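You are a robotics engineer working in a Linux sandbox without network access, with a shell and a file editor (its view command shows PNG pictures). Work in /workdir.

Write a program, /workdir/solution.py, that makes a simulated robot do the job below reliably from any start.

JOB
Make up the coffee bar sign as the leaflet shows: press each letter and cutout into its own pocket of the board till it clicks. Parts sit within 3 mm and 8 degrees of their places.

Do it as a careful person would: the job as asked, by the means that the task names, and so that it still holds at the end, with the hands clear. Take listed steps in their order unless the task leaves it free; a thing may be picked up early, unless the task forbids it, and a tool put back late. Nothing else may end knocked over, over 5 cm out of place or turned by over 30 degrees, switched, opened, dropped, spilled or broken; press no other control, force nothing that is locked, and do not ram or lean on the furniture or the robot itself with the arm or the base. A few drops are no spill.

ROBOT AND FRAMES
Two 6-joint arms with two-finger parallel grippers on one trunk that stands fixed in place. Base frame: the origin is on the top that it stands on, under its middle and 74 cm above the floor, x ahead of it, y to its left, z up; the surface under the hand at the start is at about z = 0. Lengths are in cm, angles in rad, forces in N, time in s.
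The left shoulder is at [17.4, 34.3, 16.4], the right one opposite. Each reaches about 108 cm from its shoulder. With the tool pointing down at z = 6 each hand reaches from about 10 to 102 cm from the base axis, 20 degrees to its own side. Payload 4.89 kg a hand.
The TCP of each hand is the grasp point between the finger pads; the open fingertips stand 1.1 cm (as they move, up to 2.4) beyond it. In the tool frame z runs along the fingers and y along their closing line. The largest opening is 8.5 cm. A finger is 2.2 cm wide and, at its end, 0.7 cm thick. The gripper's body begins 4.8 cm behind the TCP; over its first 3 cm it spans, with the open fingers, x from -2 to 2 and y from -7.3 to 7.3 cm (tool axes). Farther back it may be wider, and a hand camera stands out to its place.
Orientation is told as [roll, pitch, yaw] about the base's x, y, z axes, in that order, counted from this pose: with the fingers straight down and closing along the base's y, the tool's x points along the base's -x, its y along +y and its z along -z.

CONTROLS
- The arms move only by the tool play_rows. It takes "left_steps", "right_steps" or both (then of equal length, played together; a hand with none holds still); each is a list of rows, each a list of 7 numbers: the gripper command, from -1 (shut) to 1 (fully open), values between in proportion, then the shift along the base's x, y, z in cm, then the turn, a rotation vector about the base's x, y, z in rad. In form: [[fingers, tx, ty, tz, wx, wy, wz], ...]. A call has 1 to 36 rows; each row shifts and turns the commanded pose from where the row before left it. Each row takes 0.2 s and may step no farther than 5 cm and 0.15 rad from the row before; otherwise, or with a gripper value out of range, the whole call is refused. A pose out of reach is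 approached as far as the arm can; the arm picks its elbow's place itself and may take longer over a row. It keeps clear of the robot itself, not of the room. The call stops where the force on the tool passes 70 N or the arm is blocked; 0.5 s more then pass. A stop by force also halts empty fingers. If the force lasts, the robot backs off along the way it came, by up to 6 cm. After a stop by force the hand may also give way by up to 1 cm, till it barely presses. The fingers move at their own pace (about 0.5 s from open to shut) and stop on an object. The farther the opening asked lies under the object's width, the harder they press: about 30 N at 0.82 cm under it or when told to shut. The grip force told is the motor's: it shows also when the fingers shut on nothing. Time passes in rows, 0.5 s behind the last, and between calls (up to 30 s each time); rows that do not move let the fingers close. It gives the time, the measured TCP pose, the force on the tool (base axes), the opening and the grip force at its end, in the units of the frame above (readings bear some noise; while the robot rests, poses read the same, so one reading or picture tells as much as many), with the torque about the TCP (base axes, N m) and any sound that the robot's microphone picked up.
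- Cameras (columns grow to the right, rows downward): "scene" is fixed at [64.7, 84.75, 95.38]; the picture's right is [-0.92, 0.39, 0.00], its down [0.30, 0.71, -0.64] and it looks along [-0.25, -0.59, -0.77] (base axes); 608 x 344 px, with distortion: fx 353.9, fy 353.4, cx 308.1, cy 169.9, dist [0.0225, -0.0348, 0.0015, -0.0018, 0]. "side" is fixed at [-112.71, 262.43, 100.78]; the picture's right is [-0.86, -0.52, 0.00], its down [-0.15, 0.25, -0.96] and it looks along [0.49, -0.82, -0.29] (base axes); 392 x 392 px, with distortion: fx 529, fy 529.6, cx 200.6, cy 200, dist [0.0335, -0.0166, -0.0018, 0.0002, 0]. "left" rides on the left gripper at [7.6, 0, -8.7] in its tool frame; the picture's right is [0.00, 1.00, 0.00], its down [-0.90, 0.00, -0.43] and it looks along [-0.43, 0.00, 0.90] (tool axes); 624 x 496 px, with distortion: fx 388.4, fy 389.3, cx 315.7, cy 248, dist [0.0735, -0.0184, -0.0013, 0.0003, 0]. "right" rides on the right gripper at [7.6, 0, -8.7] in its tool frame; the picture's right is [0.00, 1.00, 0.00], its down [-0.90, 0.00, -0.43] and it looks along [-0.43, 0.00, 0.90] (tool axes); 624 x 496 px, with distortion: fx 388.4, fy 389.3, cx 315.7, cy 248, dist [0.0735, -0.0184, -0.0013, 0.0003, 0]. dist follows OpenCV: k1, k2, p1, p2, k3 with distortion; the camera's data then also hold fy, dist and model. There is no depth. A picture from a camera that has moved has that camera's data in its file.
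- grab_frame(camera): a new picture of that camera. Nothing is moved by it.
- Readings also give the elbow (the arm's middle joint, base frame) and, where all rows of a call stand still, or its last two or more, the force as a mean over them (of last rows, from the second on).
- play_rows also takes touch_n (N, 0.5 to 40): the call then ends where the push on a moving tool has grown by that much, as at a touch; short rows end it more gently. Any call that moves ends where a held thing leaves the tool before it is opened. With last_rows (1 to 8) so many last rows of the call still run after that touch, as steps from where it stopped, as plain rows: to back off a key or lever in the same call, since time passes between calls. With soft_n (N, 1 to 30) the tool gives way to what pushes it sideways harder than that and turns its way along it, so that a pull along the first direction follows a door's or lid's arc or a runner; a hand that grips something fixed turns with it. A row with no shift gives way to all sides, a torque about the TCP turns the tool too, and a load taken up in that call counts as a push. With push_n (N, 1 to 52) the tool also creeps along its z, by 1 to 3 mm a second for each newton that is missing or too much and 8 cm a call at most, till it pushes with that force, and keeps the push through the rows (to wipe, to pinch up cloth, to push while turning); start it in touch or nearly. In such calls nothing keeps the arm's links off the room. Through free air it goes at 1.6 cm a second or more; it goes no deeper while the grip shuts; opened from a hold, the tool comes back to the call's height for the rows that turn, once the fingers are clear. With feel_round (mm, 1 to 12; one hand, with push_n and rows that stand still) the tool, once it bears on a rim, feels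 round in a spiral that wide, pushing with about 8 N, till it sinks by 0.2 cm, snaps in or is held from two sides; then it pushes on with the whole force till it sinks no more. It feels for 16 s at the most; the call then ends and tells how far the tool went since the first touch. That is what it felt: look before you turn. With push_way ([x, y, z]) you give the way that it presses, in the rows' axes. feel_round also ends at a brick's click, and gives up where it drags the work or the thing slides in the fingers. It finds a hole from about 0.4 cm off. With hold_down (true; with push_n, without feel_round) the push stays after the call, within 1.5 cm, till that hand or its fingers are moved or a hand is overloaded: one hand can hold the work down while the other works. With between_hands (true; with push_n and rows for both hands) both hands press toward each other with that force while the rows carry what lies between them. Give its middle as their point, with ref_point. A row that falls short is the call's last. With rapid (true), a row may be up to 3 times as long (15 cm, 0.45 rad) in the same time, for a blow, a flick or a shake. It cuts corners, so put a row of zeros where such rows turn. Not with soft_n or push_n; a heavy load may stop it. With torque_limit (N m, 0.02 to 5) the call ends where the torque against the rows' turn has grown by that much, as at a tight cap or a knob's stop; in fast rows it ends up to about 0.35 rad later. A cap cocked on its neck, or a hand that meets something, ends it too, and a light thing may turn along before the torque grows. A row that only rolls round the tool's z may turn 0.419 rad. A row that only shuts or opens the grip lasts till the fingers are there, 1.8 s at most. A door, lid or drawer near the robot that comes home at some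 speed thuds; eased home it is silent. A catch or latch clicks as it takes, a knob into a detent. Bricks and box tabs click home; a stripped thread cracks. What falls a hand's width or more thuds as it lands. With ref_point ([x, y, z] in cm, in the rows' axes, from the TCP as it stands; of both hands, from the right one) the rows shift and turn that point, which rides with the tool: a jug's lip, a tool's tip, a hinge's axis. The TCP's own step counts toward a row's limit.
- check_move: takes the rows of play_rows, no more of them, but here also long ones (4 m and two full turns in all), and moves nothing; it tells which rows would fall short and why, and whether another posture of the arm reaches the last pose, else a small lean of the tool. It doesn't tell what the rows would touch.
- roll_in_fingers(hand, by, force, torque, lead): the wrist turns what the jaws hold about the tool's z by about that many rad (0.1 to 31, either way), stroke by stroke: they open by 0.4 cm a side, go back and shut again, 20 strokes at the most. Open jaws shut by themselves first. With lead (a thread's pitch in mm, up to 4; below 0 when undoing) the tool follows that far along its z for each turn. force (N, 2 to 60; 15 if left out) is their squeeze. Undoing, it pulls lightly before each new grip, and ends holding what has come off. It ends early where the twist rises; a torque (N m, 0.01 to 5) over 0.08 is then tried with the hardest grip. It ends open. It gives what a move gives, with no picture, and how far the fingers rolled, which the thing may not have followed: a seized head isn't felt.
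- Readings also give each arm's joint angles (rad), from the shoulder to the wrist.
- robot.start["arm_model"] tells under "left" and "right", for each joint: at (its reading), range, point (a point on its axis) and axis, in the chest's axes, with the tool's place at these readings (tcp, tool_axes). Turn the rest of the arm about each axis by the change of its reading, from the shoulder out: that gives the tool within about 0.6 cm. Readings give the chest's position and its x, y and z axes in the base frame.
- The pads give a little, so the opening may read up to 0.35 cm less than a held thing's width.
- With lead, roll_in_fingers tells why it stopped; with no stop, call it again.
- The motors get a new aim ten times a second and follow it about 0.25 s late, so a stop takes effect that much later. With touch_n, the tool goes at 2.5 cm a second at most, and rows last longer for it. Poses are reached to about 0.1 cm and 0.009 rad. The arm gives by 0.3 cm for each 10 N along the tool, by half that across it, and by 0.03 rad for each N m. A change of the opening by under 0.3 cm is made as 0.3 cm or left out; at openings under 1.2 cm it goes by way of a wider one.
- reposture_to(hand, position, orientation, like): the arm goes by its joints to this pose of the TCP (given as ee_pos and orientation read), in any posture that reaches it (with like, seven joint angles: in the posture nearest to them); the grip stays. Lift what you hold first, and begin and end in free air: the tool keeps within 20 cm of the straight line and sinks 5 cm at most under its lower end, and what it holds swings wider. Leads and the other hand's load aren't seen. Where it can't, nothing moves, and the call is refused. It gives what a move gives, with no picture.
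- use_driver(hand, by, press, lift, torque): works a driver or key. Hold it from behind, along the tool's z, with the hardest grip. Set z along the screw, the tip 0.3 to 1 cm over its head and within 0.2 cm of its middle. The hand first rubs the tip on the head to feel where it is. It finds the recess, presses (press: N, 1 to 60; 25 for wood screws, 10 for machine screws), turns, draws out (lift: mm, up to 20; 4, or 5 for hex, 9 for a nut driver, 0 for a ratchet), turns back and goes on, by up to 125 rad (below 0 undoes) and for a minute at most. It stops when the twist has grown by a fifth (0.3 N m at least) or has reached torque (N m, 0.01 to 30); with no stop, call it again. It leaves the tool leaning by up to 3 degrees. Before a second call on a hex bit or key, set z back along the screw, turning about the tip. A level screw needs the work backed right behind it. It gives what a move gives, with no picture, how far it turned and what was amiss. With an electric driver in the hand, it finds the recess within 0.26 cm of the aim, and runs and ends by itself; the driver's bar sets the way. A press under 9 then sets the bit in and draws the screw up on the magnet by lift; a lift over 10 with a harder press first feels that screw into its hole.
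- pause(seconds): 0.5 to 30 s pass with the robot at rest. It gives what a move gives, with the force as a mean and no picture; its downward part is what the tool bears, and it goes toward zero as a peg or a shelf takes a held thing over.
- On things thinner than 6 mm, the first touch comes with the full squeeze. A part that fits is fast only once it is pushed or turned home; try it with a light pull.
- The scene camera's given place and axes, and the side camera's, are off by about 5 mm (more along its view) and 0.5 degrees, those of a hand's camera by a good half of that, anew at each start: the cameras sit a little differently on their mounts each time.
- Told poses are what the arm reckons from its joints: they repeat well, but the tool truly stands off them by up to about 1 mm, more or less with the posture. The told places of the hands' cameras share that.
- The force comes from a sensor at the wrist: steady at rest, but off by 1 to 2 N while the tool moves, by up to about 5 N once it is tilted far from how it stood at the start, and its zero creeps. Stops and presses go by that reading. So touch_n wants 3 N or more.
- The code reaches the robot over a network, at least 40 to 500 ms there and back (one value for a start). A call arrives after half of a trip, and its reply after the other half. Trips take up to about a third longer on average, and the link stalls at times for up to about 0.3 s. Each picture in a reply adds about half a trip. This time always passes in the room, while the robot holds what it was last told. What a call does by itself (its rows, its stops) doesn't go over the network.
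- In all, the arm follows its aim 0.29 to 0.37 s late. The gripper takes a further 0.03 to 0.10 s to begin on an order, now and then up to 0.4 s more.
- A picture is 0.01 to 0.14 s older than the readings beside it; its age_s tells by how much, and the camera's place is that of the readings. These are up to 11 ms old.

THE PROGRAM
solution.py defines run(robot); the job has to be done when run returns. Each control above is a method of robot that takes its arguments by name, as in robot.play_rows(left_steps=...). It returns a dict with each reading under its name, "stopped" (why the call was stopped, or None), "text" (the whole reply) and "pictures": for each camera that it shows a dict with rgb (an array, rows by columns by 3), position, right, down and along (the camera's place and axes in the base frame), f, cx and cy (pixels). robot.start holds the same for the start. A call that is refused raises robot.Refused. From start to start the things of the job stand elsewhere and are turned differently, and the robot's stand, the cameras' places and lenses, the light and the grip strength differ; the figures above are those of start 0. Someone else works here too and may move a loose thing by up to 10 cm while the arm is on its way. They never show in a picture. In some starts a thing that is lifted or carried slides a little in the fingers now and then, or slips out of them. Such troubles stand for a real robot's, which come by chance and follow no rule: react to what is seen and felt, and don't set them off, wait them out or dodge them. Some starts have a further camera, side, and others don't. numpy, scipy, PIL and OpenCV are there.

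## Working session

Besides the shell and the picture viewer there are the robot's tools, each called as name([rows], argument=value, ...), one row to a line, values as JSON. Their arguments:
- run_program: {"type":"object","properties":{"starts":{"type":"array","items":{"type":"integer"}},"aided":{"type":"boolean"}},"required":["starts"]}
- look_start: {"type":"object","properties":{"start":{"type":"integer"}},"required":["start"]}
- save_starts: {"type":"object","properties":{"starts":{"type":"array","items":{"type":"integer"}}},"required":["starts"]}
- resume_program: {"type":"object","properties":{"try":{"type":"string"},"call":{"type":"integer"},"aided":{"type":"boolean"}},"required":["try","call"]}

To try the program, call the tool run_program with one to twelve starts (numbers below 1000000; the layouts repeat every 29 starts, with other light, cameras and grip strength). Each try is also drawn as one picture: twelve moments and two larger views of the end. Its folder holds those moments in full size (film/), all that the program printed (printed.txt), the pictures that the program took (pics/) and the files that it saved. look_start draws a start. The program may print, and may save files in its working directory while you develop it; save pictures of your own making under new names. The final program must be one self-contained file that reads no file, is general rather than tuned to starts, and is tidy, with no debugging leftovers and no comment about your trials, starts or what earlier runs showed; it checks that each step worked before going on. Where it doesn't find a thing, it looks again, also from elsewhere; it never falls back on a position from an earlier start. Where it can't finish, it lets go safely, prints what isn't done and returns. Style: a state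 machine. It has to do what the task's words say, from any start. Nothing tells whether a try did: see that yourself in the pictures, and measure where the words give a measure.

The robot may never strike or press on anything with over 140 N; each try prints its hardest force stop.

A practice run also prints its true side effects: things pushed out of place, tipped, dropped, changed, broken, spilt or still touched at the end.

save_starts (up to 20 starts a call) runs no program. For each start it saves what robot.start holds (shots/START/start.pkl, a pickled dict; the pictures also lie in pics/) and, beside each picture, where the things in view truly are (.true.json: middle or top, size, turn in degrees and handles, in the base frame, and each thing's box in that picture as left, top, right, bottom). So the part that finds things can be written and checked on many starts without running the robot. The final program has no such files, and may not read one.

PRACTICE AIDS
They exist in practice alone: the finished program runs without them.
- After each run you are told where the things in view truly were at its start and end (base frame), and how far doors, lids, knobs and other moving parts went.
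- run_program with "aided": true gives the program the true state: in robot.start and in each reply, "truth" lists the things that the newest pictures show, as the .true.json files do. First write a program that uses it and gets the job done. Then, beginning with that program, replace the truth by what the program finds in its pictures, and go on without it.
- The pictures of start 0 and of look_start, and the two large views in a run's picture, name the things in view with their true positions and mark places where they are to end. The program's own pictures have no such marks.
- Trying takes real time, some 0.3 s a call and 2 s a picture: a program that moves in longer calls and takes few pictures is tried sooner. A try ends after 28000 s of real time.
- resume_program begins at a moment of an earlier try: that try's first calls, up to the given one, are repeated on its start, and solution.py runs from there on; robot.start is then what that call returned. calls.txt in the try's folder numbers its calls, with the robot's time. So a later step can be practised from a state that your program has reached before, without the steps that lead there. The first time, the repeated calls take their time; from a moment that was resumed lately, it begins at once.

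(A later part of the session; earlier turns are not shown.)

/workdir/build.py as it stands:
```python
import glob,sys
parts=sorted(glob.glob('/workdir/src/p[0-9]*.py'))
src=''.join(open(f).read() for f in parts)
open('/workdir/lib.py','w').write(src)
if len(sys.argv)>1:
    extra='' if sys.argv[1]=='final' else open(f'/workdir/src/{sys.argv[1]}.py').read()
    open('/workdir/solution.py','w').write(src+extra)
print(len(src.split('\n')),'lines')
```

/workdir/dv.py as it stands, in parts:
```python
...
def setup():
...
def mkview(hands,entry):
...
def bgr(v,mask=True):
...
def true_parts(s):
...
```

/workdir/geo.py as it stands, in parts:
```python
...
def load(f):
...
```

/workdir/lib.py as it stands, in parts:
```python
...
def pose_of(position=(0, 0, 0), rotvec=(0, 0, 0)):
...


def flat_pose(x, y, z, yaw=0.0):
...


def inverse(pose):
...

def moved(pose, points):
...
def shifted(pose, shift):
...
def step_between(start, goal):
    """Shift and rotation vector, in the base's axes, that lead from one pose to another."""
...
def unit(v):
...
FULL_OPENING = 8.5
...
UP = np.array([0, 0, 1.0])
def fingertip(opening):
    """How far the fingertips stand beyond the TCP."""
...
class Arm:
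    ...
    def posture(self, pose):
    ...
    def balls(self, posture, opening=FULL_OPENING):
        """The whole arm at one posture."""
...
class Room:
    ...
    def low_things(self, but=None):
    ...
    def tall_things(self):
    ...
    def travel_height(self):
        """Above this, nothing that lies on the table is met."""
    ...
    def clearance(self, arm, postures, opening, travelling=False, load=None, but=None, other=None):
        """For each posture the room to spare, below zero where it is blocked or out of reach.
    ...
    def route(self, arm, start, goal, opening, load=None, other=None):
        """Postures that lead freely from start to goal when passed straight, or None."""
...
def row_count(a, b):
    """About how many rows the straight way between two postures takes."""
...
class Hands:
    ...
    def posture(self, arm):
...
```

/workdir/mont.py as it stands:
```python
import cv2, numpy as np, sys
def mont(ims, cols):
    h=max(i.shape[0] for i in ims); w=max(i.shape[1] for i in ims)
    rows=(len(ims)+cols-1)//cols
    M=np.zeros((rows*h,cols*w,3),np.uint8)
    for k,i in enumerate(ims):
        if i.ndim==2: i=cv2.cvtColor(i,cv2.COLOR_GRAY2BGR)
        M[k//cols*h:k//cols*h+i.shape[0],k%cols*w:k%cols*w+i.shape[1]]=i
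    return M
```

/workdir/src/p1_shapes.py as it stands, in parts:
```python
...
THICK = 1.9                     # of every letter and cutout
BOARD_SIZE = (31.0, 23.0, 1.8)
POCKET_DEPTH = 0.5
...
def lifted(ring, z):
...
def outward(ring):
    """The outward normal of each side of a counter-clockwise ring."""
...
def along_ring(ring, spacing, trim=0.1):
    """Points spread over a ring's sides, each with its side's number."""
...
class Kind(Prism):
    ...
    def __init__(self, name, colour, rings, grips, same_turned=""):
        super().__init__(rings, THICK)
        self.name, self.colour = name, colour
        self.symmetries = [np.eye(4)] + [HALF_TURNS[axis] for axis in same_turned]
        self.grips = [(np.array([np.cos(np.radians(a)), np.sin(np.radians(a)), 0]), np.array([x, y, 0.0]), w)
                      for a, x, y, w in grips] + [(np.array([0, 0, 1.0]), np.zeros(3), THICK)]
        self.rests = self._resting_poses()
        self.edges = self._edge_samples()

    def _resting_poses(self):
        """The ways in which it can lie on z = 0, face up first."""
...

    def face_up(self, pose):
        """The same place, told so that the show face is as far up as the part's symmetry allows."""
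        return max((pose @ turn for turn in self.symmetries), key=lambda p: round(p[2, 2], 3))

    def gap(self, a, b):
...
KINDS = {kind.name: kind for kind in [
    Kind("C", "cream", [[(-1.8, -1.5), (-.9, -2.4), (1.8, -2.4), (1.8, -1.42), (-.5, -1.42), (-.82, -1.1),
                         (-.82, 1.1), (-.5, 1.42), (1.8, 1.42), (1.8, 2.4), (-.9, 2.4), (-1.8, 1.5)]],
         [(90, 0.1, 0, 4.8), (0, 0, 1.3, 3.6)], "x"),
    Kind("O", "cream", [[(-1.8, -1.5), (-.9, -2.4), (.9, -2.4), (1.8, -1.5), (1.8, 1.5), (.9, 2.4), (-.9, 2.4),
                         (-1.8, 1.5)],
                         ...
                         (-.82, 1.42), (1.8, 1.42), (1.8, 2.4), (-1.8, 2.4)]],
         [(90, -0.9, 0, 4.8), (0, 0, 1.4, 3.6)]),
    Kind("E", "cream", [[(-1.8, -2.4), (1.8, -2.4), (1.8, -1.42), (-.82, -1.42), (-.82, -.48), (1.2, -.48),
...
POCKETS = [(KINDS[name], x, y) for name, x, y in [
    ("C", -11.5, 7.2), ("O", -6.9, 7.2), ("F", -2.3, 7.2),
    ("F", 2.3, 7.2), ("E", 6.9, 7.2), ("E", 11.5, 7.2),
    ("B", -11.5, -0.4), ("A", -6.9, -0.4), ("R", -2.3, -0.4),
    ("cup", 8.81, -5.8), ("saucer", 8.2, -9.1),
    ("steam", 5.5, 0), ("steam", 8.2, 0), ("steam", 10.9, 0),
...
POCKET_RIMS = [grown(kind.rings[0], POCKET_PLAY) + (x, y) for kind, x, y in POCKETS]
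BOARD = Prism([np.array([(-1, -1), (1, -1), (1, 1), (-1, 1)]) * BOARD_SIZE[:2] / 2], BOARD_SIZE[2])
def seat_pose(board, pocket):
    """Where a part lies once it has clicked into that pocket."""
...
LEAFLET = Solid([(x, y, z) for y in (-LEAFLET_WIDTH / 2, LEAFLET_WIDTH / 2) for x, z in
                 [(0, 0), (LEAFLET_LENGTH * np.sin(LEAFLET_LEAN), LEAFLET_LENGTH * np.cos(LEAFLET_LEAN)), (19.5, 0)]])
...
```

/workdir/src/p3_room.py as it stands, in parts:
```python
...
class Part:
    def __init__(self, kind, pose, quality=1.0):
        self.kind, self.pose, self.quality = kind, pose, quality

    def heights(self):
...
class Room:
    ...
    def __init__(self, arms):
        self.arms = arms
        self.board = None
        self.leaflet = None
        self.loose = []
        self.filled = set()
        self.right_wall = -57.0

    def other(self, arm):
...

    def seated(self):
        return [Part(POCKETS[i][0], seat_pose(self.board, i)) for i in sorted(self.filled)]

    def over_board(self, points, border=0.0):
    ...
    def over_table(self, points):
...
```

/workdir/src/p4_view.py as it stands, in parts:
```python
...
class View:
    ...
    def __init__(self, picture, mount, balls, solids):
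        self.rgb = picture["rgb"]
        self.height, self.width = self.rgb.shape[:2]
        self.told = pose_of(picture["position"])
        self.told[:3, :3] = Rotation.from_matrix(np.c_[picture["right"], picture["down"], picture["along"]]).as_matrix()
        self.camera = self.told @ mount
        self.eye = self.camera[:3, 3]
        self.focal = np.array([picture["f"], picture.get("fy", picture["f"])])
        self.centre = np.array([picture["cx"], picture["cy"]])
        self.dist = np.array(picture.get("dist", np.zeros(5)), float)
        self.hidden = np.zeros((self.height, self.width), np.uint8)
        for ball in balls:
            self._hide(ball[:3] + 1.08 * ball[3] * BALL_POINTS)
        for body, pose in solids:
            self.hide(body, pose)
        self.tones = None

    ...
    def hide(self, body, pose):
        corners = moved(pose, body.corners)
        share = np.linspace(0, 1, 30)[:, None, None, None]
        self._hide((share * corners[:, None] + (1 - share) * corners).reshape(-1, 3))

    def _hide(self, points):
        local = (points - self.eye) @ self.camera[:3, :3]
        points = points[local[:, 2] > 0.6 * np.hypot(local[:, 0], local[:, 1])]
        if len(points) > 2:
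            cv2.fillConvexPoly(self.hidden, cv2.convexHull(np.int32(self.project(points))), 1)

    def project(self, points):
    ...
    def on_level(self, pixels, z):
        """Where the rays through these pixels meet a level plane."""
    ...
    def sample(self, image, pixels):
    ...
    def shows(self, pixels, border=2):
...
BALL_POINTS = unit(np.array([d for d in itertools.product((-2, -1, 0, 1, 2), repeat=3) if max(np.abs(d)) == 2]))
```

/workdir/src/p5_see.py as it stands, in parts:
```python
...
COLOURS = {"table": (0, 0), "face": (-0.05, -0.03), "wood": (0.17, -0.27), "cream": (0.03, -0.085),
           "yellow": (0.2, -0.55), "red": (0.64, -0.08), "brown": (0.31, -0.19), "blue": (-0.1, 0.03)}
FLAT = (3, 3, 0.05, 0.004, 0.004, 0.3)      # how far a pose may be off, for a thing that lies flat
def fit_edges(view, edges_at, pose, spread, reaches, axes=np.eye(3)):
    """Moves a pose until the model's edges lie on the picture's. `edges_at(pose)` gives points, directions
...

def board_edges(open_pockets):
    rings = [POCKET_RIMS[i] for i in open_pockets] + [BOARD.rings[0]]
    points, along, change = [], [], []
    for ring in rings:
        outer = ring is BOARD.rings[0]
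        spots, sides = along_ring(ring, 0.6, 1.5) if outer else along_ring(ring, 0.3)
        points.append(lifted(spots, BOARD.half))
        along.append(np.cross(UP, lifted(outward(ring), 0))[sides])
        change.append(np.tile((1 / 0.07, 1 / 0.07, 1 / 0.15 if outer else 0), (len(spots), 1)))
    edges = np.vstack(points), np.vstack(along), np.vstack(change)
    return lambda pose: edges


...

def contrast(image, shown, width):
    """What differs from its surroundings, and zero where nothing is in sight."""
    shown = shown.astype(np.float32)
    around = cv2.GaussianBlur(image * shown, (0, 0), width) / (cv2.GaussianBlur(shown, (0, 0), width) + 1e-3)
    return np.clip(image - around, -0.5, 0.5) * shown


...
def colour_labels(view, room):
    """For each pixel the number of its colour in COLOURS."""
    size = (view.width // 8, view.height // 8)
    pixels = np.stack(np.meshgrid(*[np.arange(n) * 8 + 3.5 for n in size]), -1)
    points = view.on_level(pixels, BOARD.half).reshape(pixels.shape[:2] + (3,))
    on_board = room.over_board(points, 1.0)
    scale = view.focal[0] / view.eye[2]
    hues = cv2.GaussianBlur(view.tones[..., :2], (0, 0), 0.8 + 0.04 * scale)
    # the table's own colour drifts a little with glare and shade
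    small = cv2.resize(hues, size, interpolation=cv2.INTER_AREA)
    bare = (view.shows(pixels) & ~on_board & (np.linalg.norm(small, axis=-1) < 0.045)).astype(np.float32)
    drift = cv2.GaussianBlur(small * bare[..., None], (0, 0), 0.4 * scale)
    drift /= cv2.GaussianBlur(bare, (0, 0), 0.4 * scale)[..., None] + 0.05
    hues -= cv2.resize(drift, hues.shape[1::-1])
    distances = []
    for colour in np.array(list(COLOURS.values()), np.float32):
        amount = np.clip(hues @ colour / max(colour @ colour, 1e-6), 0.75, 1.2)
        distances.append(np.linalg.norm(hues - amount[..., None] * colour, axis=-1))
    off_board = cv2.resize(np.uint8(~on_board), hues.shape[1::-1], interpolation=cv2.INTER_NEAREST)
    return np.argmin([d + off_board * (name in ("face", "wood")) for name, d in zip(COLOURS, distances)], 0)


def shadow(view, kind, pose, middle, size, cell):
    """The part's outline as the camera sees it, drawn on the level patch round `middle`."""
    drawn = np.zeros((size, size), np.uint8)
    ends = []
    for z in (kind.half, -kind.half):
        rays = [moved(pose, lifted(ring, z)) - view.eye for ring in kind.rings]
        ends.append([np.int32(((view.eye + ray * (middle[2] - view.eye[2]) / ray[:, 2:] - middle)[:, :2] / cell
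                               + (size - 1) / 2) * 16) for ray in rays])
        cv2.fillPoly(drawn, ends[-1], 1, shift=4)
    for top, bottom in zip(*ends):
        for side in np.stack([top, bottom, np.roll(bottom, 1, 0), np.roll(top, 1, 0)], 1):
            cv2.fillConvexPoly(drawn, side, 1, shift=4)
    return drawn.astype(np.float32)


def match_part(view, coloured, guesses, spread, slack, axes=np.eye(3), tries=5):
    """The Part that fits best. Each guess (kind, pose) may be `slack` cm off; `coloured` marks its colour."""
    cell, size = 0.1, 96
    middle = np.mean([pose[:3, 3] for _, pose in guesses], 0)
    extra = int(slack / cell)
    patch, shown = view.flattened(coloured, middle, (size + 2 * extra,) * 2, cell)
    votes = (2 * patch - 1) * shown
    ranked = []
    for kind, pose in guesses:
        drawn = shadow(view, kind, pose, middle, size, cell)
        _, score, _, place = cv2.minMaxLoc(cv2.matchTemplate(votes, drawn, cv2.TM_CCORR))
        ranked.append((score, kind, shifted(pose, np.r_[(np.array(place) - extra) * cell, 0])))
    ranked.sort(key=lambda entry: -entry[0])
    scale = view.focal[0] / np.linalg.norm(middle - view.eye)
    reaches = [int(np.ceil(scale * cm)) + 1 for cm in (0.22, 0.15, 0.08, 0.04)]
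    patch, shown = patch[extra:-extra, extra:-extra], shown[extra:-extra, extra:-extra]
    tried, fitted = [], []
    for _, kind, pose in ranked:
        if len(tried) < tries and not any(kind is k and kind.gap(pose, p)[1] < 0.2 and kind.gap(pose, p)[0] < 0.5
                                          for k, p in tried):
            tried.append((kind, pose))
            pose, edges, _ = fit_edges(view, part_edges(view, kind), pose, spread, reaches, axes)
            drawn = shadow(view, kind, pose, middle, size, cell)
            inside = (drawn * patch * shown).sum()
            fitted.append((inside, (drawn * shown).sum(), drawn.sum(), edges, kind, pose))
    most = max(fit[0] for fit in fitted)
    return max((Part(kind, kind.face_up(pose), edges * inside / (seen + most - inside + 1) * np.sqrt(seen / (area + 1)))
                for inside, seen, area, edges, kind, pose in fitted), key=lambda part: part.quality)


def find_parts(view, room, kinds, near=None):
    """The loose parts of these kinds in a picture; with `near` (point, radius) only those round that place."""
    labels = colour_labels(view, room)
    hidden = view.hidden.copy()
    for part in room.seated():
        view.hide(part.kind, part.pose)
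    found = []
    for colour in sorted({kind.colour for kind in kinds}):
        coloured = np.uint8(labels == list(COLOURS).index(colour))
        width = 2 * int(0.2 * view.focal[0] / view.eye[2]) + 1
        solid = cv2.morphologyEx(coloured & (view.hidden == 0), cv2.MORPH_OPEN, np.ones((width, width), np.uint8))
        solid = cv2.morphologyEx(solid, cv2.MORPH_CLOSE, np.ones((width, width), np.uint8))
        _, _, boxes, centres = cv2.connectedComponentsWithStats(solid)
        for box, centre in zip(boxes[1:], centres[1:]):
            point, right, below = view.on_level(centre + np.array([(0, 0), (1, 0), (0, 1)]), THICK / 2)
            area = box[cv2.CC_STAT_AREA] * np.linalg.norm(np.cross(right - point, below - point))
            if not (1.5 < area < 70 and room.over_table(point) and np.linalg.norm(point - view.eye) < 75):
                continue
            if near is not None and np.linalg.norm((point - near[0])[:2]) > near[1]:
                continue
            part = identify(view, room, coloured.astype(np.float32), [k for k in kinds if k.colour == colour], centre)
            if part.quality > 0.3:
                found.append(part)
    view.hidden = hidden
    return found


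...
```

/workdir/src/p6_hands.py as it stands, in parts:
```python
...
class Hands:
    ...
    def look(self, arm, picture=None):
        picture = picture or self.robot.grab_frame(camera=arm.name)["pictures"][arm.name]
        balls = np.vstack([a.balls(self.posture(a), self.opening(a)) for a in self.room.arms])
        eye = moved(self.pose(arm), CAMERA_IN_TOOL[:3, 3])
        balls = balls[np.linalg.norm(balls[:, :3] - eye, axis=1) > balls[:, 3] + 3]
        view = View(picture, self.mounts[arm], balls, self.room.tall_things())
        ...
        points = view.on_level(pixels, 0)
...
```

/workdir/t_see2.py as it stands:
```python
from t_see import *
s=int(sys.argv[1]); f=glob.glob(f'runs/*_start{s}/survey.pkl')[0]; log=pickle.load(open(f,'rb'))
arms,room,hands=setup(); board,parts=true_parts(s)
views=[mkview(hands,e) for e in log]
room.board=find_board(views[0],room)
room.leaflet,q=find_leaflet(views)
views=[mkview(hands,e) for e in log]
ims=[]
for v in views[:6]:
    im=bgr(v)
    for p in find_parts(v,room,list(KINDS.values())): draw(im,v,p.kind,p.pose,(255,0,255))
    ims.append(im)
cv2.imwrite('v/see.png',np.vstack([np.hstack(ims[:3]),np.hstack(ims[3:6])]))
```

```bash
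cd /workdir && python - <<'E'
import re
s=open('src/p5_see.py').read()
a=s.index('def board_edges'); b=s.index('def contrast')
s=s[:a]+'''def board_edges(view, room, pose):
    """The board's outline, the rims of its open pockets and the top edges of the seated parts."""
    hues = (1 / 0.07, 1 / 0.07)
    rings = [(BOARD.rings[0], BOARD.half, 0.6, 1.5, 1 / 0.15)]
    covered = np.zeros_like(view.hidden)
    for i, (kind, x, y) in enumerate(POCKETS):
        if i in room.filled:
            rings += [(ring + (x, y), BOARD.half - POCKET_DEPTH + THICK, 0.4, 0.1, 1 / 0.12) for ring in kind.rings]
            view.cover(covered, moved(seat_pose(pose, i), kind.corners * 1.05))
        else:
            rings.append((POCKET_RIMS[i], BOARD.half, 0.3, 0.1, 0))
    edges = []
    for ring, z, spacing, trim, light in rings:
        spots, sides = along_ring(ring, spacing, trim)
        points, along = lifted(spots, z), np.cross(UP, lifted(outward(ring), 0))[sides]
        free = (z > BOARD.half) | (view.sample(covered, view.project(moved(pose, points))[None])[0] == 0)
        edges.append(np.stack([points, along, np.tile((*hues, light), (len(points), 1))])[:, free])
    edges = np.concatenate(edges, 1)
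    return lambda _: edges


def fit_board(view, room, pose, spread=FLAT, reaches=(10, 6, 3, 2)):
    return fit_edges(view, board_edges(view, room, pose), pose, spread, reaches)


def fit_mount(sightings, board):
    """The correction of a hand camera's told place, and the board's pose, that fit all sightings best.
    A sighting is the camera's told pose with the board's pose as seen from the camera."""
    def unpack(values):
        return pose_of(values[:3], values[3:6]), board @ flat_pose(*values[6:8], 0, values[8])

    def misfit(values):
        mount, pose = unpack(values)
        return np.concatenate([values[:6] / np.repeat((0.3, 0.006), 3)] + [
            step_between(pose, told @ mount @ seen) / (0.05, 0.05, 0.06, 0.003, 0.003, 0.003)
            for told, seen in sightings])

    return unpack(least_squares(misfit, np.zeros(9), loss="soft_l1", f_scale=2).x)


'''+s[b:]
a=s.index('def find_parts')
s=s[:a]+'''def has_colour(labels, colour):
    return np.float32(labels == list(COLOURS).index(colour))


def find_parts(view, room, labels):
    """The loose parts in a picture."""
    kinds = [kind for kind in KINDS.values() if room.missing(kind) > 0]
    hidden = view.hidden.copy()
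    for part in room.seated():
        view.hide(part.kind, part.pose)
    brush = np.ones((2 * int(0.2 * view.focal[0] / view.eye[2]) + 1,) * 2, np.uint8)
    found = []
    for colour in sorted({kind.colour for kind in kinds}):
        coloured = has_colour(labels, colour)
        for _ in range(2):      # parts that touch make one blob: the second round takes what the first left
            rest = cv2.morphologyEx(np.uint8(coloured) & (view.hidden == 0), cv2.MORPH_OPEN, brush)
            _, _, boxes, centres = cv2.connectedComponentsWithStats(cv2.morphologyEx(rest, cv2.MORPH_CLOSE, brush))
            for box, centre in zip(boxes[1:], centres[1:]):
                point, right, below = view.on_level(centre + np.array([(0, 0), (1, 0), (0, 1)]), THICK / 2)
                pixel = np.linalg.norm(np.cross(right - point, below - point))
                if not (2 < box[4] * pixel < 100 and room.over_table(point) and np.linalg.norm(point - view.eye) < 75):
                    continue
                slack = max(1.2, np.sqrt(pixel) * max(box[2:4]) / 2 - 2.5)
                part = identify(view, room, coloured, [k for k in kinds if k.colour == colour], centre, slack)
                if part.quality > 0.35:
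                    found.append(part)
                    view.hide(part.kind, part.pose)
                else:
                    view.hidden[box[1]:box[1] + box[3], box[0]:box[0] + box[2]] = 1
    view.hidden = hidden
    return found


def identify(view, room, coloured, kinds, pixel, slack):
    """The part at a blob of colour: one that lies as parts mostly do, or else in any other way."""
    def best(rests, levels, spread, tries):
        guesses = []
        for level, (kind, rest) in itertools.product(levels, rests):
            x, y, _ = view.on_level(pixel, level + rest[2, 3])[0]
            alike = any(rest[2, :3] @ turn[:3, :3] @ rest[2, :3] > 0.999 for turn in kind.symmetries[1:])
            guesses += [(kind, flat_pose(x, y, level, yaw) @ rest)
                        for yaw in np.arange(0, np.pi if alike else 2 * np.pi, np.pi / 15)]
        return match_part(view, coloured, guesses, spread, slack, tries=tries)

    on_board = room.over_board(view.on_level(pixel, BOARD_SIZE[2] + THICK / 2)[0])
    level, lying = BOARD_SIZE[2] * on_board, (3, 3, 0.15, 0.02, 0.02, 0.3)
    part = best([(kind, rest) for kind in kinds for rest in kind.usual_rests], [level], lying, 5)
    if part.quality < 0.8 and any(kind in room.fallen for kind in kinds):
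        rests = [(kind, rest) for kind in kinds if kind in room.fallen for rest in kind.rests]
        others = [best(rests, [level], lying, 10)]
        if room.over_board(part.pose[:3, 3], 3):
            others.append(best(rests, [level + 0.7, level + 1.4], (3, 3, 0.5, 0.3, 0.3, 0.3), 10))
        other = max(others, key=lambda p: p.quality)
        part = other if other.quality > part.quality + 0.07 else part
    return part


def note_parts(view, room):
    """Brings the room's list of loose parts up to date with a picture; returns the parts taken from it."""
    labels = colour_labels(view, room)
    found = find_parts(view, room, labels)
    for old in list(room.loose):
        rivals = [new for new in found if np.linalg.norm((new.pose - old.pose)[:2, 3]) < 2]
        if not rivals:
            pixels = view.project(moved(old.pose, old.kind.corners * 1.3))
            if view.shows(pixels).all() and np.linalg.norm(old.pose[:3, 3] - view.eye) < old.distance + 10:
                room.loose.remove(old)
        elif rivals[0].quality > min(old.quality * old.distance / rivals[0].distance, 0.65):
            room.loose.remove(old)
        else:
            found.remove(rivals[0])
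    room.loose += found
    return found
'''
s=s.replace('''    return max((Part(kind, kind.face_up(pose), edges * inside / (seen + most - inside + 1) * np.sqrt(seen / (area + 1)))
                for inside, seen, area, edges, kind, pose in fitted), key=lambda part: part.quality)''',
'''    quality, kind, pose = max(((edges * inside / (seen + most - inside + 1) * np.sqrt(seen / (area + 1)), kind, pose)
                               for inside, seen, area, edges, kind, pose in fitted), key=lambda fit: fit[0])
    return Part(kind, pose, quality, np.linalg.norm(middle - view.eye))''')
open('src/p5_see.py','w').write(s)

s=open('src/p4_view.py').read()
s=s.replace('self._hide(ball[:3] + 1.08 * ball[3] * BALL_POINTS)','self.cover(self.hidden, ball[:3] + 1.08 * ball[3] * BALL_POINTS)')
s=s.replace('self._hide((share * corners[:, None] + (1 - share) * corners).reshape(-1, 3))','self.cover(self.hidden, (share * corners[:, None] + (1 - share) * corners).reshape(-1, 3))')
s=s.replace('''    def _hide(self, points):
''','''    def cover(self, mask, points):
        """Marks the hull of these points in a mask."""
''').replace('cv2.fillConvexPoly(self.hidden,','cv2.fillConvexPoly(mask,')
s=s.replace('share = np.linspace(0, 1, 30)[:, None, None, None]','share = np.linspace(0, 1, 30 if body.radius > 5 else 1)[:, None, None, None]')
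open('src/p4_view.py','w').write(s)

s=open('src/p3_room.py').read()
s=s.replace('''    def __init__(self, kind, pose, quality=1.0):
        self.kind, self.pose, self.quality = kind, pose, quality
''','''    """A letter or cutout, with how well it fitted (0 to 1) the picture and from how far that was taken."""

    def __init__(self, kind, pose, quality=1.0, distance=30.0):
        self.kind, self.pose, self.quality, self.distance = kind, pose, quality, distance
''')
s=s.replace('''        self.filled = set()
''','''        self.filled = set()
        self.fallen = set()     # kinds of which a part may lie in any way
''')
s=s.replace('''    def seated(self):''','''    def missing(self, kind):
        return sum(pocket[0] is kind for i, pocket in enumerate(POCKETS) if i not in self.filled)

    def seated(self):''')
open('src/p3_room.py','w').write(s)

s=open('src/p1_shapes.py').read()
s=s.replace('''        self.rests = self._resting_poses()
''','''        self.rests = self._resting_poses()
        slim = np.ptp(self.rings[0][:, 1]) < THICK
        self.usual_rests = [self.rests[0], self.rests[-1]] if slim else self.rests[:1]
''')
a=s.index('    def face_up'); b=s.index('    def gap')
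s=s[:a]+'''    def flips(self, pose):
        """How many quarter flips bring it from this pose to lying face up."""
        return 1 - round(max((pose @ turn)[2, 2] for turn in self.symmetries))

'''+s[b:]
open('src/p1_shapes.py','w').write(s)
s=open('src/p6_hands.py').read()
s=s.replace('> balls[:, 3] + 3]','> balls[:, 3] + 4]')
open('src/p6_hands.py','w').write(s)
E
sed -i 's/find_parts(v,room,list(KINDS.values()))/find_parts(v,room,colour_labels(v,room))/' t_see.py t_see2.py
python build.py && python t_see.py
```

```text
1106 lines
116 board [[0.17, -0.08, -0.0], [-0.04, 0.44, -0.0], None, None, [0.23, 0.16, -0.01], None, [0.19, 0.41, -0.0]] 1.4
  leaflet [57.3  3.2] -0.7 0.55 7.8
   0 steam:0.86 steam:0.85 bean:0.68[A 21.8 33] F:0.81 O:0.83 R:0.66 B:0.69
   1 steam:0.93 bean:0.77 C:0.89 E:0.94 E:0.87 F:0.87 F:0.36[F 34.6 55] cup:0.82 saucer:0.51
   2 steam:0.51 steam:0.88 bean:0.76[A 21.8 30] F:0.75 O:0.84 R:0.50 A:0.67 B:0.39
   3 steam:0.82 steam:0.76
   4 bean:0.74[A 22.0 28] C:0.86 E:0.94 cup:0.71 A:0.73
   5 
   6 steam:0.87 bean:0.94 F:0.91 saucer:0.75
   missing [] 5.3
117 board [[0.05, -0.15, -0.0], [0.02, 0.24, -0.0], None, None, [0.19, 0.08, -0.0], None, [0.12, 0.2, -0.0]] 2.0
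  leaflet [58.4 25.9] -9.2 0.57 9.0
   0 steam:0.90 steam:0.91 bean:0.79[O 6.4 80] bean:0.63 E:0.83 O:0.94 A:0.63 B:0.80 R:0.65
   1 steam:0.75 bean:0.59 E:0.91 C:0.88 saucer:0.88 cup:0.74
   2 steam:0.94 steam:0.93 F:0.93 A:0.57 B:0.77 R:0.51
   3 steam:0.69 bean:0.60[O 6.5 83] O:0.85
   4 steam:0.73 E:0.87 F:0.71[E 0.3 1] A:0.67
   5 
   6 bean:0.52[O 6.0 77] bean:0.87 O:0.90 saucer:0.73
   missing ['F'] 5.9
119 board [[-0.18, 0.19, 0.0], [0.15, 0.25, -0.01], [-0.02, 0.1, 0.0], [-0.1, -0.13, 0.01], None, [0.15, 0.04, -0.0], [-0.05, 0.43, -0.01]] 1.3
  leaflet [55.  -2.2] 0.7 0.52 8.1
   0 steam:0.83 steam:0.86 bean:0.80[E 6.7 9] bean:0.72 E:0.85 F:0.66 A:0.64 B:0.83
   1 steam:0.86 steam:0.94 F:0.92 O:0.95 B:0.79 R:0.80
   2 steam:0.78 bean:0.80[E 6.8 12] bean:0.38[bean 0.4 16] C:0.80 E:0.85 E:0.87 F:0.85 saucer:0.64 cup:0.73
   3 bean:0.74 F:0.85
   4 steam:0.94 E:0.90 F:0.47 cup:0.84
   5 steam:0.92 steam:0.95 bean:0.74[E 7.0 12] F:0.89 A:0.76
   6 B:0.79 R:0.88
   missing [] 5.5
126 board [[-0.36, 0.03, 0.01], None, [-0.21, 0.14, 0.0], None, None, None, None] 2.0
  leaflet [ 58.7 -28. ] -7.7 0.55 9.8
   0 steam:0.82 bean:0.43[O 11.0 79] bean:0.82 O:0.94 E:0.91 E:0.89 F:0.92 cup:0.74 saucer:0.68
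   1 C:0.92 F:0.64 cup:0.48
   2 steam:0.65 steam:0.87 bean:0.72[O 11.0 76] bean:0.77 F:0.84 O:0.90 A:0.69
   3 E:0.58 B:0.74
   4 steam:0.70 steam:0.81 bean:0.81[O 10.9 78] F:0.91 O:0.96 R:0.67 A:0.81 B:0.80
   5 E:0.88 C:0.69 cup:0.87
   6 steam:0.62 E:0.87 C:0.92 F:0.91 saucer:0.59
   missing [] 6.3
127 board [[0.22, -0.15, -0.0], [0.11, -0.43, 0.0], [0.36, -0.07, -0.0], None, None, [-0.05, -0.13, 0.0], None] 1.6
  leaflet [54.4 31.1] -15.2 0.57 9.0
   0 steam:0.74 steam:0.89 bean:0.74[steam 5.9 63] F:0.93 O:0.90 A:0.74 B:0.82
   1 F:0.76 E:0.96 E:0.85 C:0.90 saucer:0.82 cup:0.71
   2 steam:0.81 steam:0.89 bean:0.66[steam 6.0 63] F:0.86 O:0.87 A:0.72 R:0.75 B:0.81
   3 O:0.85 F:0.93
   4 
   5 steam:0.92 F:0.81 E:0.78 E:0.94 saucer:0.36[cup 1.3 28] R:0.38
   6 bean:0.73 C:0.67 cup:0.81
   missing ['steam'] 5.2
133 board [[0.03, 0.18, 0.0], None, [0.13, 0.11, -0.0], None, None, [-0.35, -0.02, 0.0], None] 1.4
  leaflet [52.3  4.2] 3.2 0.56 7.8
   0 steam:0.89 C:0.78 F:0.86 E:0.92 saucer:0.64 B:0.74
   1 steam:0.89 steam:0.93 bean:0.82[B 13.3 54] R:0.73 A:0.65
   2 steam:0.90 bean:0.59 E:0.81 C:0.69 F:0.90 E:0.91 cup:0.65 saucer:0.75
   3 F:0.73 C:0.58[C 0.6 88]
   4 cup:0.82
   5 steam:0.87 bean:0.35[B 13.4 40] O:0.82 R:0.81 B:0.79
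   6 steam:0.81 F:0.92 A:0.70
   missing [] 6.0
```

```bash
cd /workdir && python - <<'E'
s=open('src/p5_see.py').read()
s=s.replace('''    hidden = view.hidden.copy()
    for part in room.seated():
        view.hide(part.kind, part.pose)
    brush =''','''    hidden = view.hidden
    brush =''').replace('''        coloured = has_colour(labels, colour)
        for _ in range(2): ''','''        coloured, view.hidden = has_colour(labels, colour), hidden.copy()
        for part in room.seated():
            view.hide(part.kind, part.pose)
        for _ in range(2): ''')
open('src/p5_see.py','w').write(s)
E
python build.py; cat > t_lab.py <<'E'
from t_see import *
PAL=np.uint8([(128,128,128),(40,60,40),(90,140,190),(230,255,255),(0,220,255),(0,0,255),(30,60,120),(255,150,50)])
if __name__=='__main__':
  ims=[]
  for s,k in [(116,0),(117,2),(126,4)]:
    f=glob.glob(f'runs/*_start{s}/survey.pkl')[0]; log=pickle.load(open(f,'rb'))
    arms,room,hands=setup(); room.board,parts=true_parts(s)
    v=mkview(hands,log[k]); ims+=[bgr(v),PAL[colour_labels(v,room)]]
  cv2.imwrite('v/see.png',np.vstack([np.hstack(ims[0::2]),np.hstack(ims[1::2])]))
E
python t_lab.py
```

```text
1106 lines
```

View /workdir/v/see.png

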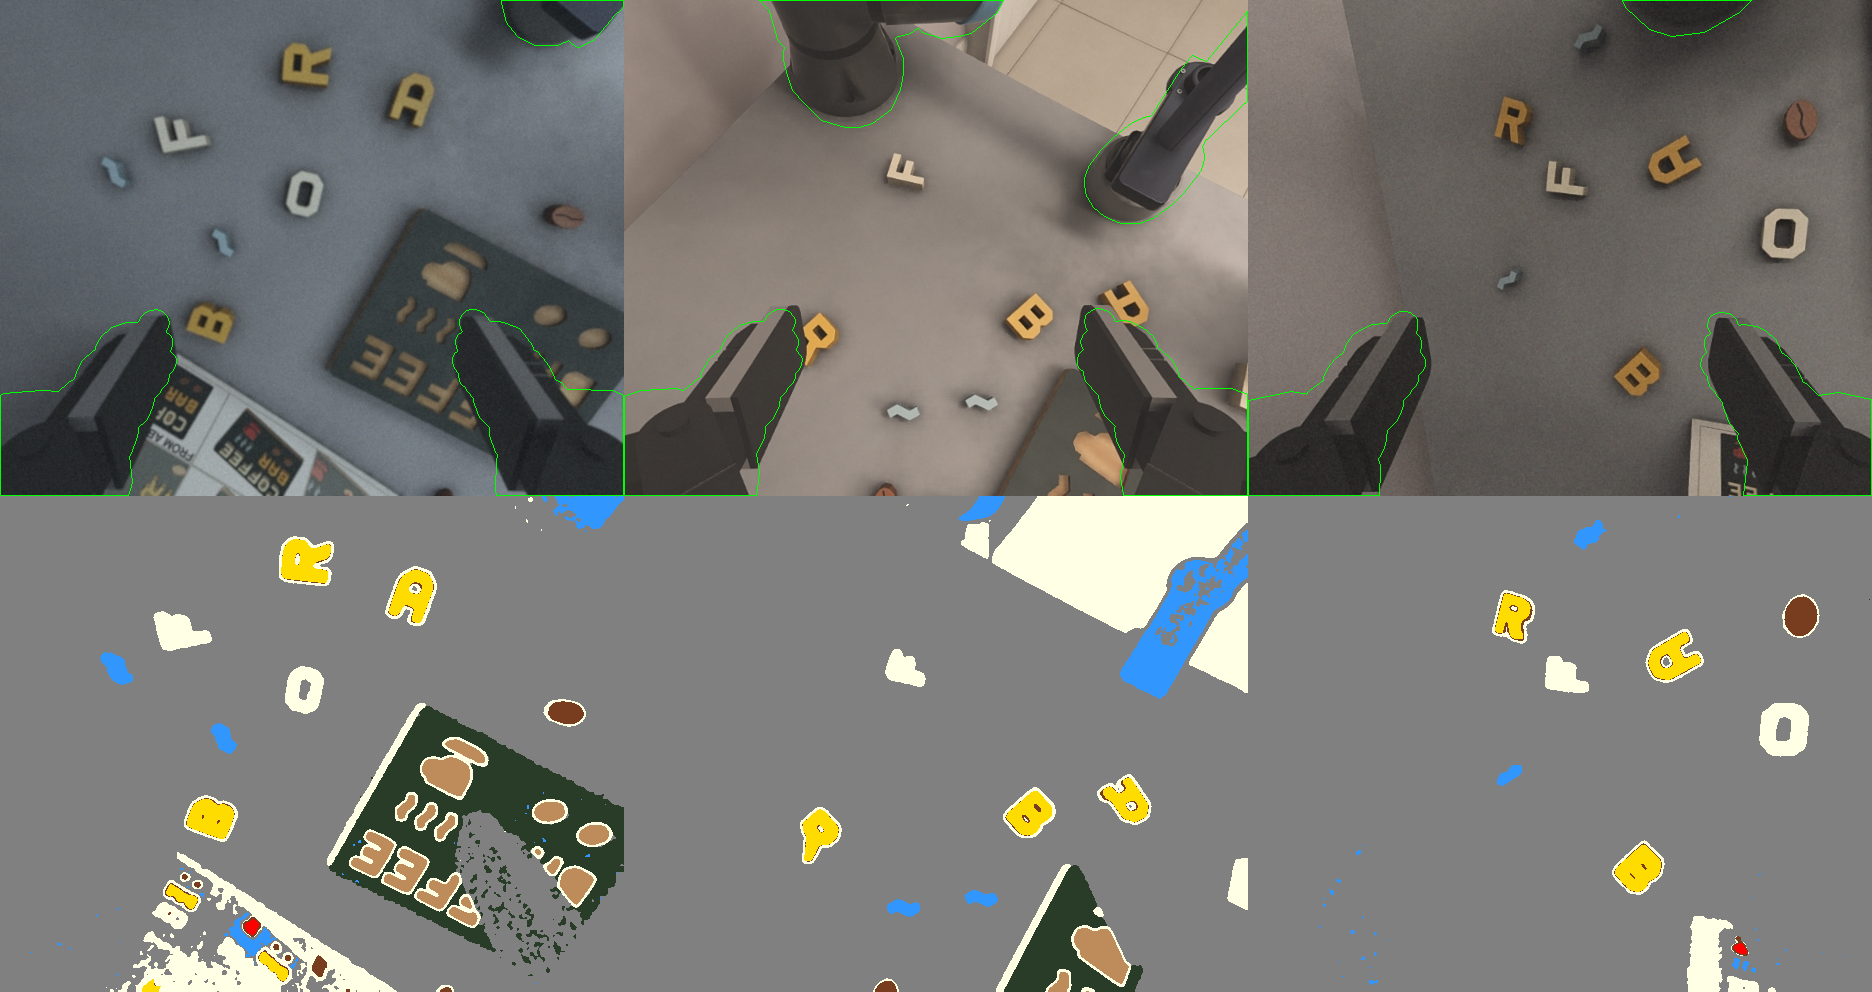

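```bash
cd /workdir && python - <<'E'
s=open('src/p5_see.py').read()
a=s.index('    distances = []\n'); b=s.index('def shadow')
s=s[:a]+'''    off_board = cv2.resize(np.float32(~on_board), hues.shape[1::-1], interpolation=cv2.INTER_NEAREST)
    distances = []
    for name, colour in COLOURS.items():
        colour = np.float32(colour)
        palest = 0.75 - 0.3 * off_board * (np.linalg.norm(colour) > 0.2)
        amount = np.clip(hues @ colour / max(colour @ colour, 1e-6), palest, 1.2)
        distances.append(np.linalg.norm(hues - amount[..., None] * colour, axis=-1)
                         + off_board * (name in ("face", "wood")))
    return np.argmin(distances, 0)


'''+s[b:]
open('src/p5_see.py','w').write(s)
s=open('src/p1_shapes.py').read()
s=s.replace('[(90, -0.9, 0, 4.8), (0, 0, 1.4, 3.6)]),','[(90, -0.9, 0, 4.8), (0, 0, 1.4, 3.6), (0, -1.31, -1.75, 0.98)]),')
open('src/p1_shapes.py','w').write(s)
E
cat > src/p8_plan.py <<'E'


# ---------------------------------------------------------------- choosing grasps

LOOK_HEIGHT = 7.0               # above its grasp, the hand stops to look at a part
TILTS = (0, 15, 30, 40, 50)     # degrees about the closing line
WIDE, NARROW = 1.8, 0.8         # how far beyond a part's width the fingers open


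class Grasp:
    """The tool's pose in a part's frame, with the width between the pads."""

    def __init__(self, tool, width, cost):
        self.tool, self.width, self.cost = tool, width, cost


class Move:
    """One pick and place. Without a pocket the part is only set down, to be taken anew."""

    def __init__(self, arm, part, grasp, opening, goal, pocket=None):
        self.arm, self.part, self.grasp, self.opening, self.goal, self.pocket = arm, part, grasp, opening, goal, pocket
        self.pick = part.pose @ grasp.tool


def grasps(kind, pose, tilts):
    """The ways to take a part that lies at this pose."""
    found = []
    for (number, (axis, centre, width)), turn in itertools.product(enumerate(kind.grips), kind.symmetries):
        closing, point = pose[:3, :3] @ turn[:3, :3] @ axis, moved(pose @ turn, centre)
        if abs(closing[2]) > 0.4:
            continue
        down = unit(closing[2] * closing - UP)
        point = point - down * max(0, moved(pose, kind.corners)[:, 2].max() - point[2] - 1.5)
        for y, tilt in itertools.product((closing, -closing), {sign * t for t in tilts for sign in (1, -1)}):
            z = np.cos(np.radians(tilt)) * down + np.sin(np.radians(tilt)) * np.cross(y, down)
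            for rise in (0, 0.2, 0.45):
                tool = pose_of(point - rise * down + (0.05 - fingertip(width)) * z)
                tool[:3, :3] = np.c_[np.cross(y, z), y, z]
                tool = inverse(pose) @ tool
                if not any(np.abs(tool - grasp.tool).max() < 0.1 for grasp in found):
                    found.append(Grasp(tool, width, 8 * number + 0.6 * abs(tilt) + 30 * rise))
    return found


class Planner:
    def __init__(self, room):
        self.room = room

    def spare(self, arm, tools, width, opening, floor, but, top=LOOK_HEIGHT):
        """For each tool pose the room to spare on the way straight down to it and as the fingers shut."""
        corner = (tools[:, 2, 3] + fingertip(width) * tools[:, 2, 2] - 1.1 * np.abs(tools[:, 2, 0])
                  - width / 2 * np.abs(tools[:, 2, 1]))
        spare = np.where((corner > floor + 0.22) & (tools[:, 2, 2] < -0.5), 1.0, -1.0)
        for rise, wide in ((0, opening), (top, opening), (0, width), (1.2, opening), (top / 2, opening)):
            free = spare > 0
            if free.any():
                postures = arm.posture(shifted(tools[free], rise * UP))
                spare[free] = np.minimum(spare[free], self.room.clearance(arm, postures, wide, but=but))
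        return spare

    def usable(self, arm, pose, options, beyond, floor, but, top=LOOK_HEIGHT):
        """Those of the grasps that are free with the part at this pose."""
        free = []
        for width in {grasp.width for grasp in options}:
            alike = [grasp for grasp in options if grasp.width == width]
            tools = np.array([pose @ grasp.tool for grasp in alike])
            spare = self.spare(arm, tools, width, min(width + beyond, FULL_OPENING), floor, but, top)
            free += [grasp for grasp, room in zip(alike, spare) if room > 0]
        return free

    def seatings(self, pocket, but=None):
        """(arm, grasp) with which a part can be pressed into a pocket, the tool as upright as can be."""
        seat = seat_pose(self.room.board, pocket)
        for tilts in (TILTS[:1], TILTS[1:2], TILTS[2:3], TILTS[3:]):
            options = grasps(POCKETS[pocket][0], seat, tilts)
            found = [(arm, grasp) for arm in self.room.arms
                     for grasp in self.usable(arm, seat, options, NARROW, BOARD_SIZE[2], but, 3.5)]
            if found:
                least = min(grasp.cost for _, grasp in found)
                return [(arm, grasp) for arm, grasp in found if grasp.cost < least + 4]
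        return []

    def picks(self, arm, part, options, but):
        """(grasp, opening) for those grasps with which the arm can take the part."""
        wide = self.usable(arm, part.pose, options, WIDE, 0, but)
        narrow = self.usable(arm, part.pose, [grasp for grasp in options if grasp not in wide], NARROW, 0, but)
        return ([(grasp, min(grasp.width + WIDE, FULL_OPENING)) for grasp in wide]
                + [(grasp, grasp.width + NARROW) for grasp in narrow])

    def insertions(self, part, pocket, seatings, but):
        """The moves that bring a part straight into its pocket."""
        moves, seat = [], seat_pose(self.room.board, pocket)
        for turn, arm in itertools.product(part.kind.symmetries, self.room.arms):
            if (part.pose @ turn)[2, 2] > 0.8:
                options = [Grasp(turn @ grasp.tool, grasp.width, grasp.cost) for a, grasp in seatings if a is arm]
                moves += [Move(arm, part, grasp, opening, seat @ inverse(turn), pocket)
                          for grasp, opening in self.picks(arm, part, options, but)]
        return moves

    def spots(self, part, but):
        """Bare places on the table, the handiest first."""
        room = self.room
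        cells = np.array([(x, room.board[1, 3] + y, 0) for x in range(12, 56, 3) for y in range(-45, 46, 3)])
        things = room.low_things(but) + room.tall_things()
        free = np.min([(moved(inverse(pose), cells + UP) @ body.planes[:, :3].T + body.planes[:, 3]).max(1)
                       for body, pose in things], 0) - part.kind.radius
        foot = np.min([np.linalg.norm(cells - arm.base, axis=1) for arm in room.arms], 0)
        cost = (np.linalg.norm(cells - part.pose[:3, 3], axis=1) + np.linalg.norm(cells - room.board[:3, 3], axis=1)
                - 6 * np.minimum(free, 8) + 3 * np.maximum(30 - foot, 0))
        chosen = []
        for i in np.argsort(cost):
            if free[i] > 2 and foot[i] > 15 and all(np.linalg.norm(cells[i] - spot) > 7 for spot in chosen):
                chosen.append(cells[i])
        return chosen

    def set_downs(self, arm, part, options, rests, spot, but):
        """(grasp, goal) with which the arm can leave the part on this spot, lying in one of these ways."""
        goals = [flat_pose(*spot, yaw) @ rest for rest in rests for yaw in np.arange(12) * np.pi / 6]
        for width in {grasp.width for grasp in options}:
            pairs = [(grasp, goal) for grasp in options if grasp.width == width for goal in goals
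                     if abs((goal @ grasp.tool)[2, 1]) < 0.15]
            if pairs:
                tools = np.array([goal @ grasp.tool for grasp, goal in pairs])
                spare = self.spare(arm, tools, width, width + NARROW, 0, but)
                yield from (pair for pair, room in zip(pairs, spare) if room > 0.1)

    def transfers(self, part, flips, now, but, spots):
        """Moves that set a part down elsewhere, so many flips from face up, the handiest first."""
        kind = part.kind
        rests = [rest @ turn for rest in kind.rests for turn in kind.symmetries if kind.flips(rest) == flips]
        if flips == kind.flips(part.pose):
            rests = [max(rests, key=lambda rest: rest[2, :3] @ part.pose[2, :3])]
        options = grasps(kind, part.pose, TILTS)
        picks = {arm: dict(self.picks(arm, part, options, but)) for arm in self.room.arms}
        for spot in self.spots(part, but)[:spots]:
            moves = []
            for arm, openings in picks.items():
                handy = [grasp for grasp in openings if any((rest @ grasp.tool)[2, 2] < -0.5 for rest in rests)]
                handy.sort(key=lambda grasp: grasp.cost + 0.6 * min(
                    np.degrees(np.arccos(-(rest @ grasp.tool)[2, 2].clip(-1, 1))) for rest in rests))
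                moves += [Move(arm, part, grasp, openings[grasp], goal)
                          for grasp, goal in self.set_downs(arm, part, handy[:8], rests, spot, but)]
            moves.sort(key=lambda move: self.cost(move, now))
            goals = []
            for move in moves:
                if not any(kind.gap(move.goal, goal)[1] < 0.8 for goal in goals):
                    goals.append(move.goal)
                    yield move

    def cost(self, move, now):
        arm, second = move.arm, self.room.other(move.arm)
        pick, place = arm.posture(move.pick), arm.posture(move.goal @ move.grasp.tool)
        rows = row_count(now[arm], pick) + row_count(pick, place) + row_count(now[second], second.parked)
        return (move.grasp.cost + 0.3 * rows + 12 * (move.opening < move.grasp.width + 1)
                + 30 * (1 - min(move.part.quality, 0.7)))

    def first_move(self, part, pocket, seatings, now, steps, but):
        """The first of so many moves that bring a part into its pocket, or None."""
        if steps == 1:
            return min(self.insertions(part, pocket, seatings, but), key=lambda m: self.cost(m, now), default=None)
        flips = part.kind.flips(part.pose)
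        for left in range(max(flips - 1, 0), min(flips, steps - 2) + 1):
            for move in itertools.islice(self.transfers(part, left, now, but, 12), 40 if steps == 2 else 5):
                if self.first_move(Part(part.kind, move.goal), pocket, seatings, now, steps - 1, but):
                    return move
        return None

    def plan(self, pocket, parts, now):
        """The best next move towards filling a pocket with one of these parts, or None."""
        seatings = self.seatings(pocket)
        for steps in range(1, 5 if seatings else 0):
            moves = [self.first_move(part, pocket, seatings, now, steps, part) for part in parts]
            if any(moves):
                return min(filter(None, moves), key=lambda move: self.cost(move, now))
        return None
E
cat > t_plan.py <<'E'
from dv import *
import time,sys
def scene(s,rng):
    arms,room,hands=setup(); board,parts=true_parts(s); room.board=board; room.loose=parts
    for k in range(1000):
        L=flat_pose(rng.uniform(51,60),board[1,3]+rng.uniform(-16,16),0,rng.uniform(-.27,.27))
        pts=np.vstack([p.pose[:3,3] for p in parts]+list(moved(board,BOARD.corners)))
        if (moved(inverse(L),pts)@LEAFLET.planes[:,:3].T+LEAFLET.planes[:,3]).max(1).min()>4-k/300: break
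    room.leaflet=L
    room.right_wall=min(board[1,3]-70,min(p.pose[1,3] for p in parts)-26)
    return arms,room
if __name__=='__main__':
  rng=np.random.default_rng(int(sys.argv[1]))
  for s in (map(int,sys.argv[2:]) if sys.argv[2:] else range(29)):
    arms,room=scene(s,rng); pl=Planner(room); now={a:a.parked for a in arms}; out=[]; t0=time.time()
    for i,(kind,_,_) in enumerate(POCKETS):
        txt=kind.name[:2]+':'
        for n in range(5):
            parts=[p for p in room.loose if p.kind is kind]
            if not parts: txt+='-'; break
            t=time.time(); m=pl.plan(i,parts,now); t=time.time()-t
            if m is None: txt+='FAIL' if pl.seatings(i) else 'NOSEAT'; break
            a=m.arm; tilt=lambda P: round(np.degrees(np.arccos(-P[2,2].clip(-1,1))))
            place=m.goal@m.grasp.tool
            txt+=a.name[0].upper()+(f'{tilt(m.pick)}/{tilt(place)}' if tilt(m.pick) or tilt(place) else '')+('n' if m.opening<m.grasp.width+1 else '')+(f'w{m.grasp.width}' if m.grasp.width!=kind.grips[0][2] else '')+(f'({t:.0f}s)' if t>2 else '')
            up=lambda P,h: a.posture(shifted(P,h*UP))
            if room.route(a,now[a],up(m.pick,7),m.opening) is None: txt+='!way1'
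            load=moved(inverse(m.grasp.tool),kind.corners); H=room.travel_height()+.3
            lo=lambda P: H-moved(P,kind.corners)[:,2].min()
            room.loose.remove(m.part)
            if room.route(a,up(m.pick,lo(m.part.pose)),up(place,lo(m.goal)),m.grasp.width,load) is None: txt+='!way2'
            b=room.other(a)
            if room.route(a,up(place,4),a.parked,8.5) is None: txt+='!way3'
            now={a:up(place,4),b:b.parked}
            if m.pocket is not None: break
            room.loose.append(Part(kind,m.goal)); txt+='>'
        room.filled.add(i); out.append(txt)
    print(s,' '.join(o for o in out if o.split(':')[1] not in('L','R','-')),f'{time.time()-t0:.0f}s',flush=True)
E
python build.py; timeout 570 python t_plan.py 0
```

```text
1284 lines
0 C:L30/30>L sa:FAIL 7s
1 F:L30/30>L E:L15/15>L sa:FAIL 7s
2 F:L15/15w3.6>L R:R30/30w3.6>R sa:FAIL 8s
3 C:L30/30>L E:Lw3.6>Ln E:L15/15>L A:L15/15>L sa:FAIL 9s
4 F:L15/15>L R:L15/15>L cu:L30/30w5.75>L sa:FAIL st:L30/30>L 9s
5 C:L15/15w3.6>L sa:FAIL 8s
6 F:L15/15>R E:R15/15>R B:R15/15>R sa:FAIL 9s
7 E:L30/30w3.6>L A:L15/15>L R:R30/30>R sa:FAIL 8s
8 B:L15/15w3.6>R sa:FAIL be:L15/15>L 9s
9 F:L15/15>L E:L15/15>L sa:FAIL be:L15/15>L 7s
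10 A:R15/15>R sa:FAIL st:R30/30w1.4>R 9s
11 F:L15/15w3.6>L cu:L15/15 sa:FAIL st:L15/15>L 9s
12 O:R30/30>R F:R15/15>R cu:R15/15>R sa:FAIL 10s
13 F:R15/15>R cu:L15/15>L sa:FAIL 7s
14 F:L15/15w3.6>L sa:FAIL st:L15/15w1.4>L 10s
15 C:L15/15>L F:L15/15w3.6>L sa:FAIL st:L15/15>L 8s
16 O:L40/40>L F:L30/30>L R:R15/15w3.6>R sa:FAIL 9s
17 O:R15/15w3.6>R F:R15/15 F:Rw0.98 E:Rw3.6 sa:FAIL st:L15/15>L be:L30/30>L 11s
18 O:L15/15>L F:L30/30>L sa:FAIL 10s
19 sa:FAIL st:R15/15>R 11s
20 cu:L15/15>L sa:FAIL st:L15/15w1.4>L be:R15/15>L 11s
21 O:R15/15>R sa:FAIL st:L15/15>L be:R30/30>R 17s
22 C:R15/15>R E:L15/15>L sa:FAIL 17s
23 C:Rw3.6>L F:R15/15w3.6>R sa:FAIL 20s
24 sa:FAIL st:L15/15>L 15s
25 E:R30/30>R sa:FAIL st:R15/15w1.4>R 13s
26 F:R15/15>R F:L15/15w3.6>L sa:FAIL st:R30/30>R 14s
27 F:L30/30>L B:L15/15w3.6>L sa:FAIL st:L15/15>L st:L30/30>L 15s
28 C:L15/15w3.6>L F:R15/15>R E:Rw3.6>R R:R15/15>R sa:FAIL st:L15/15>L 16s
```

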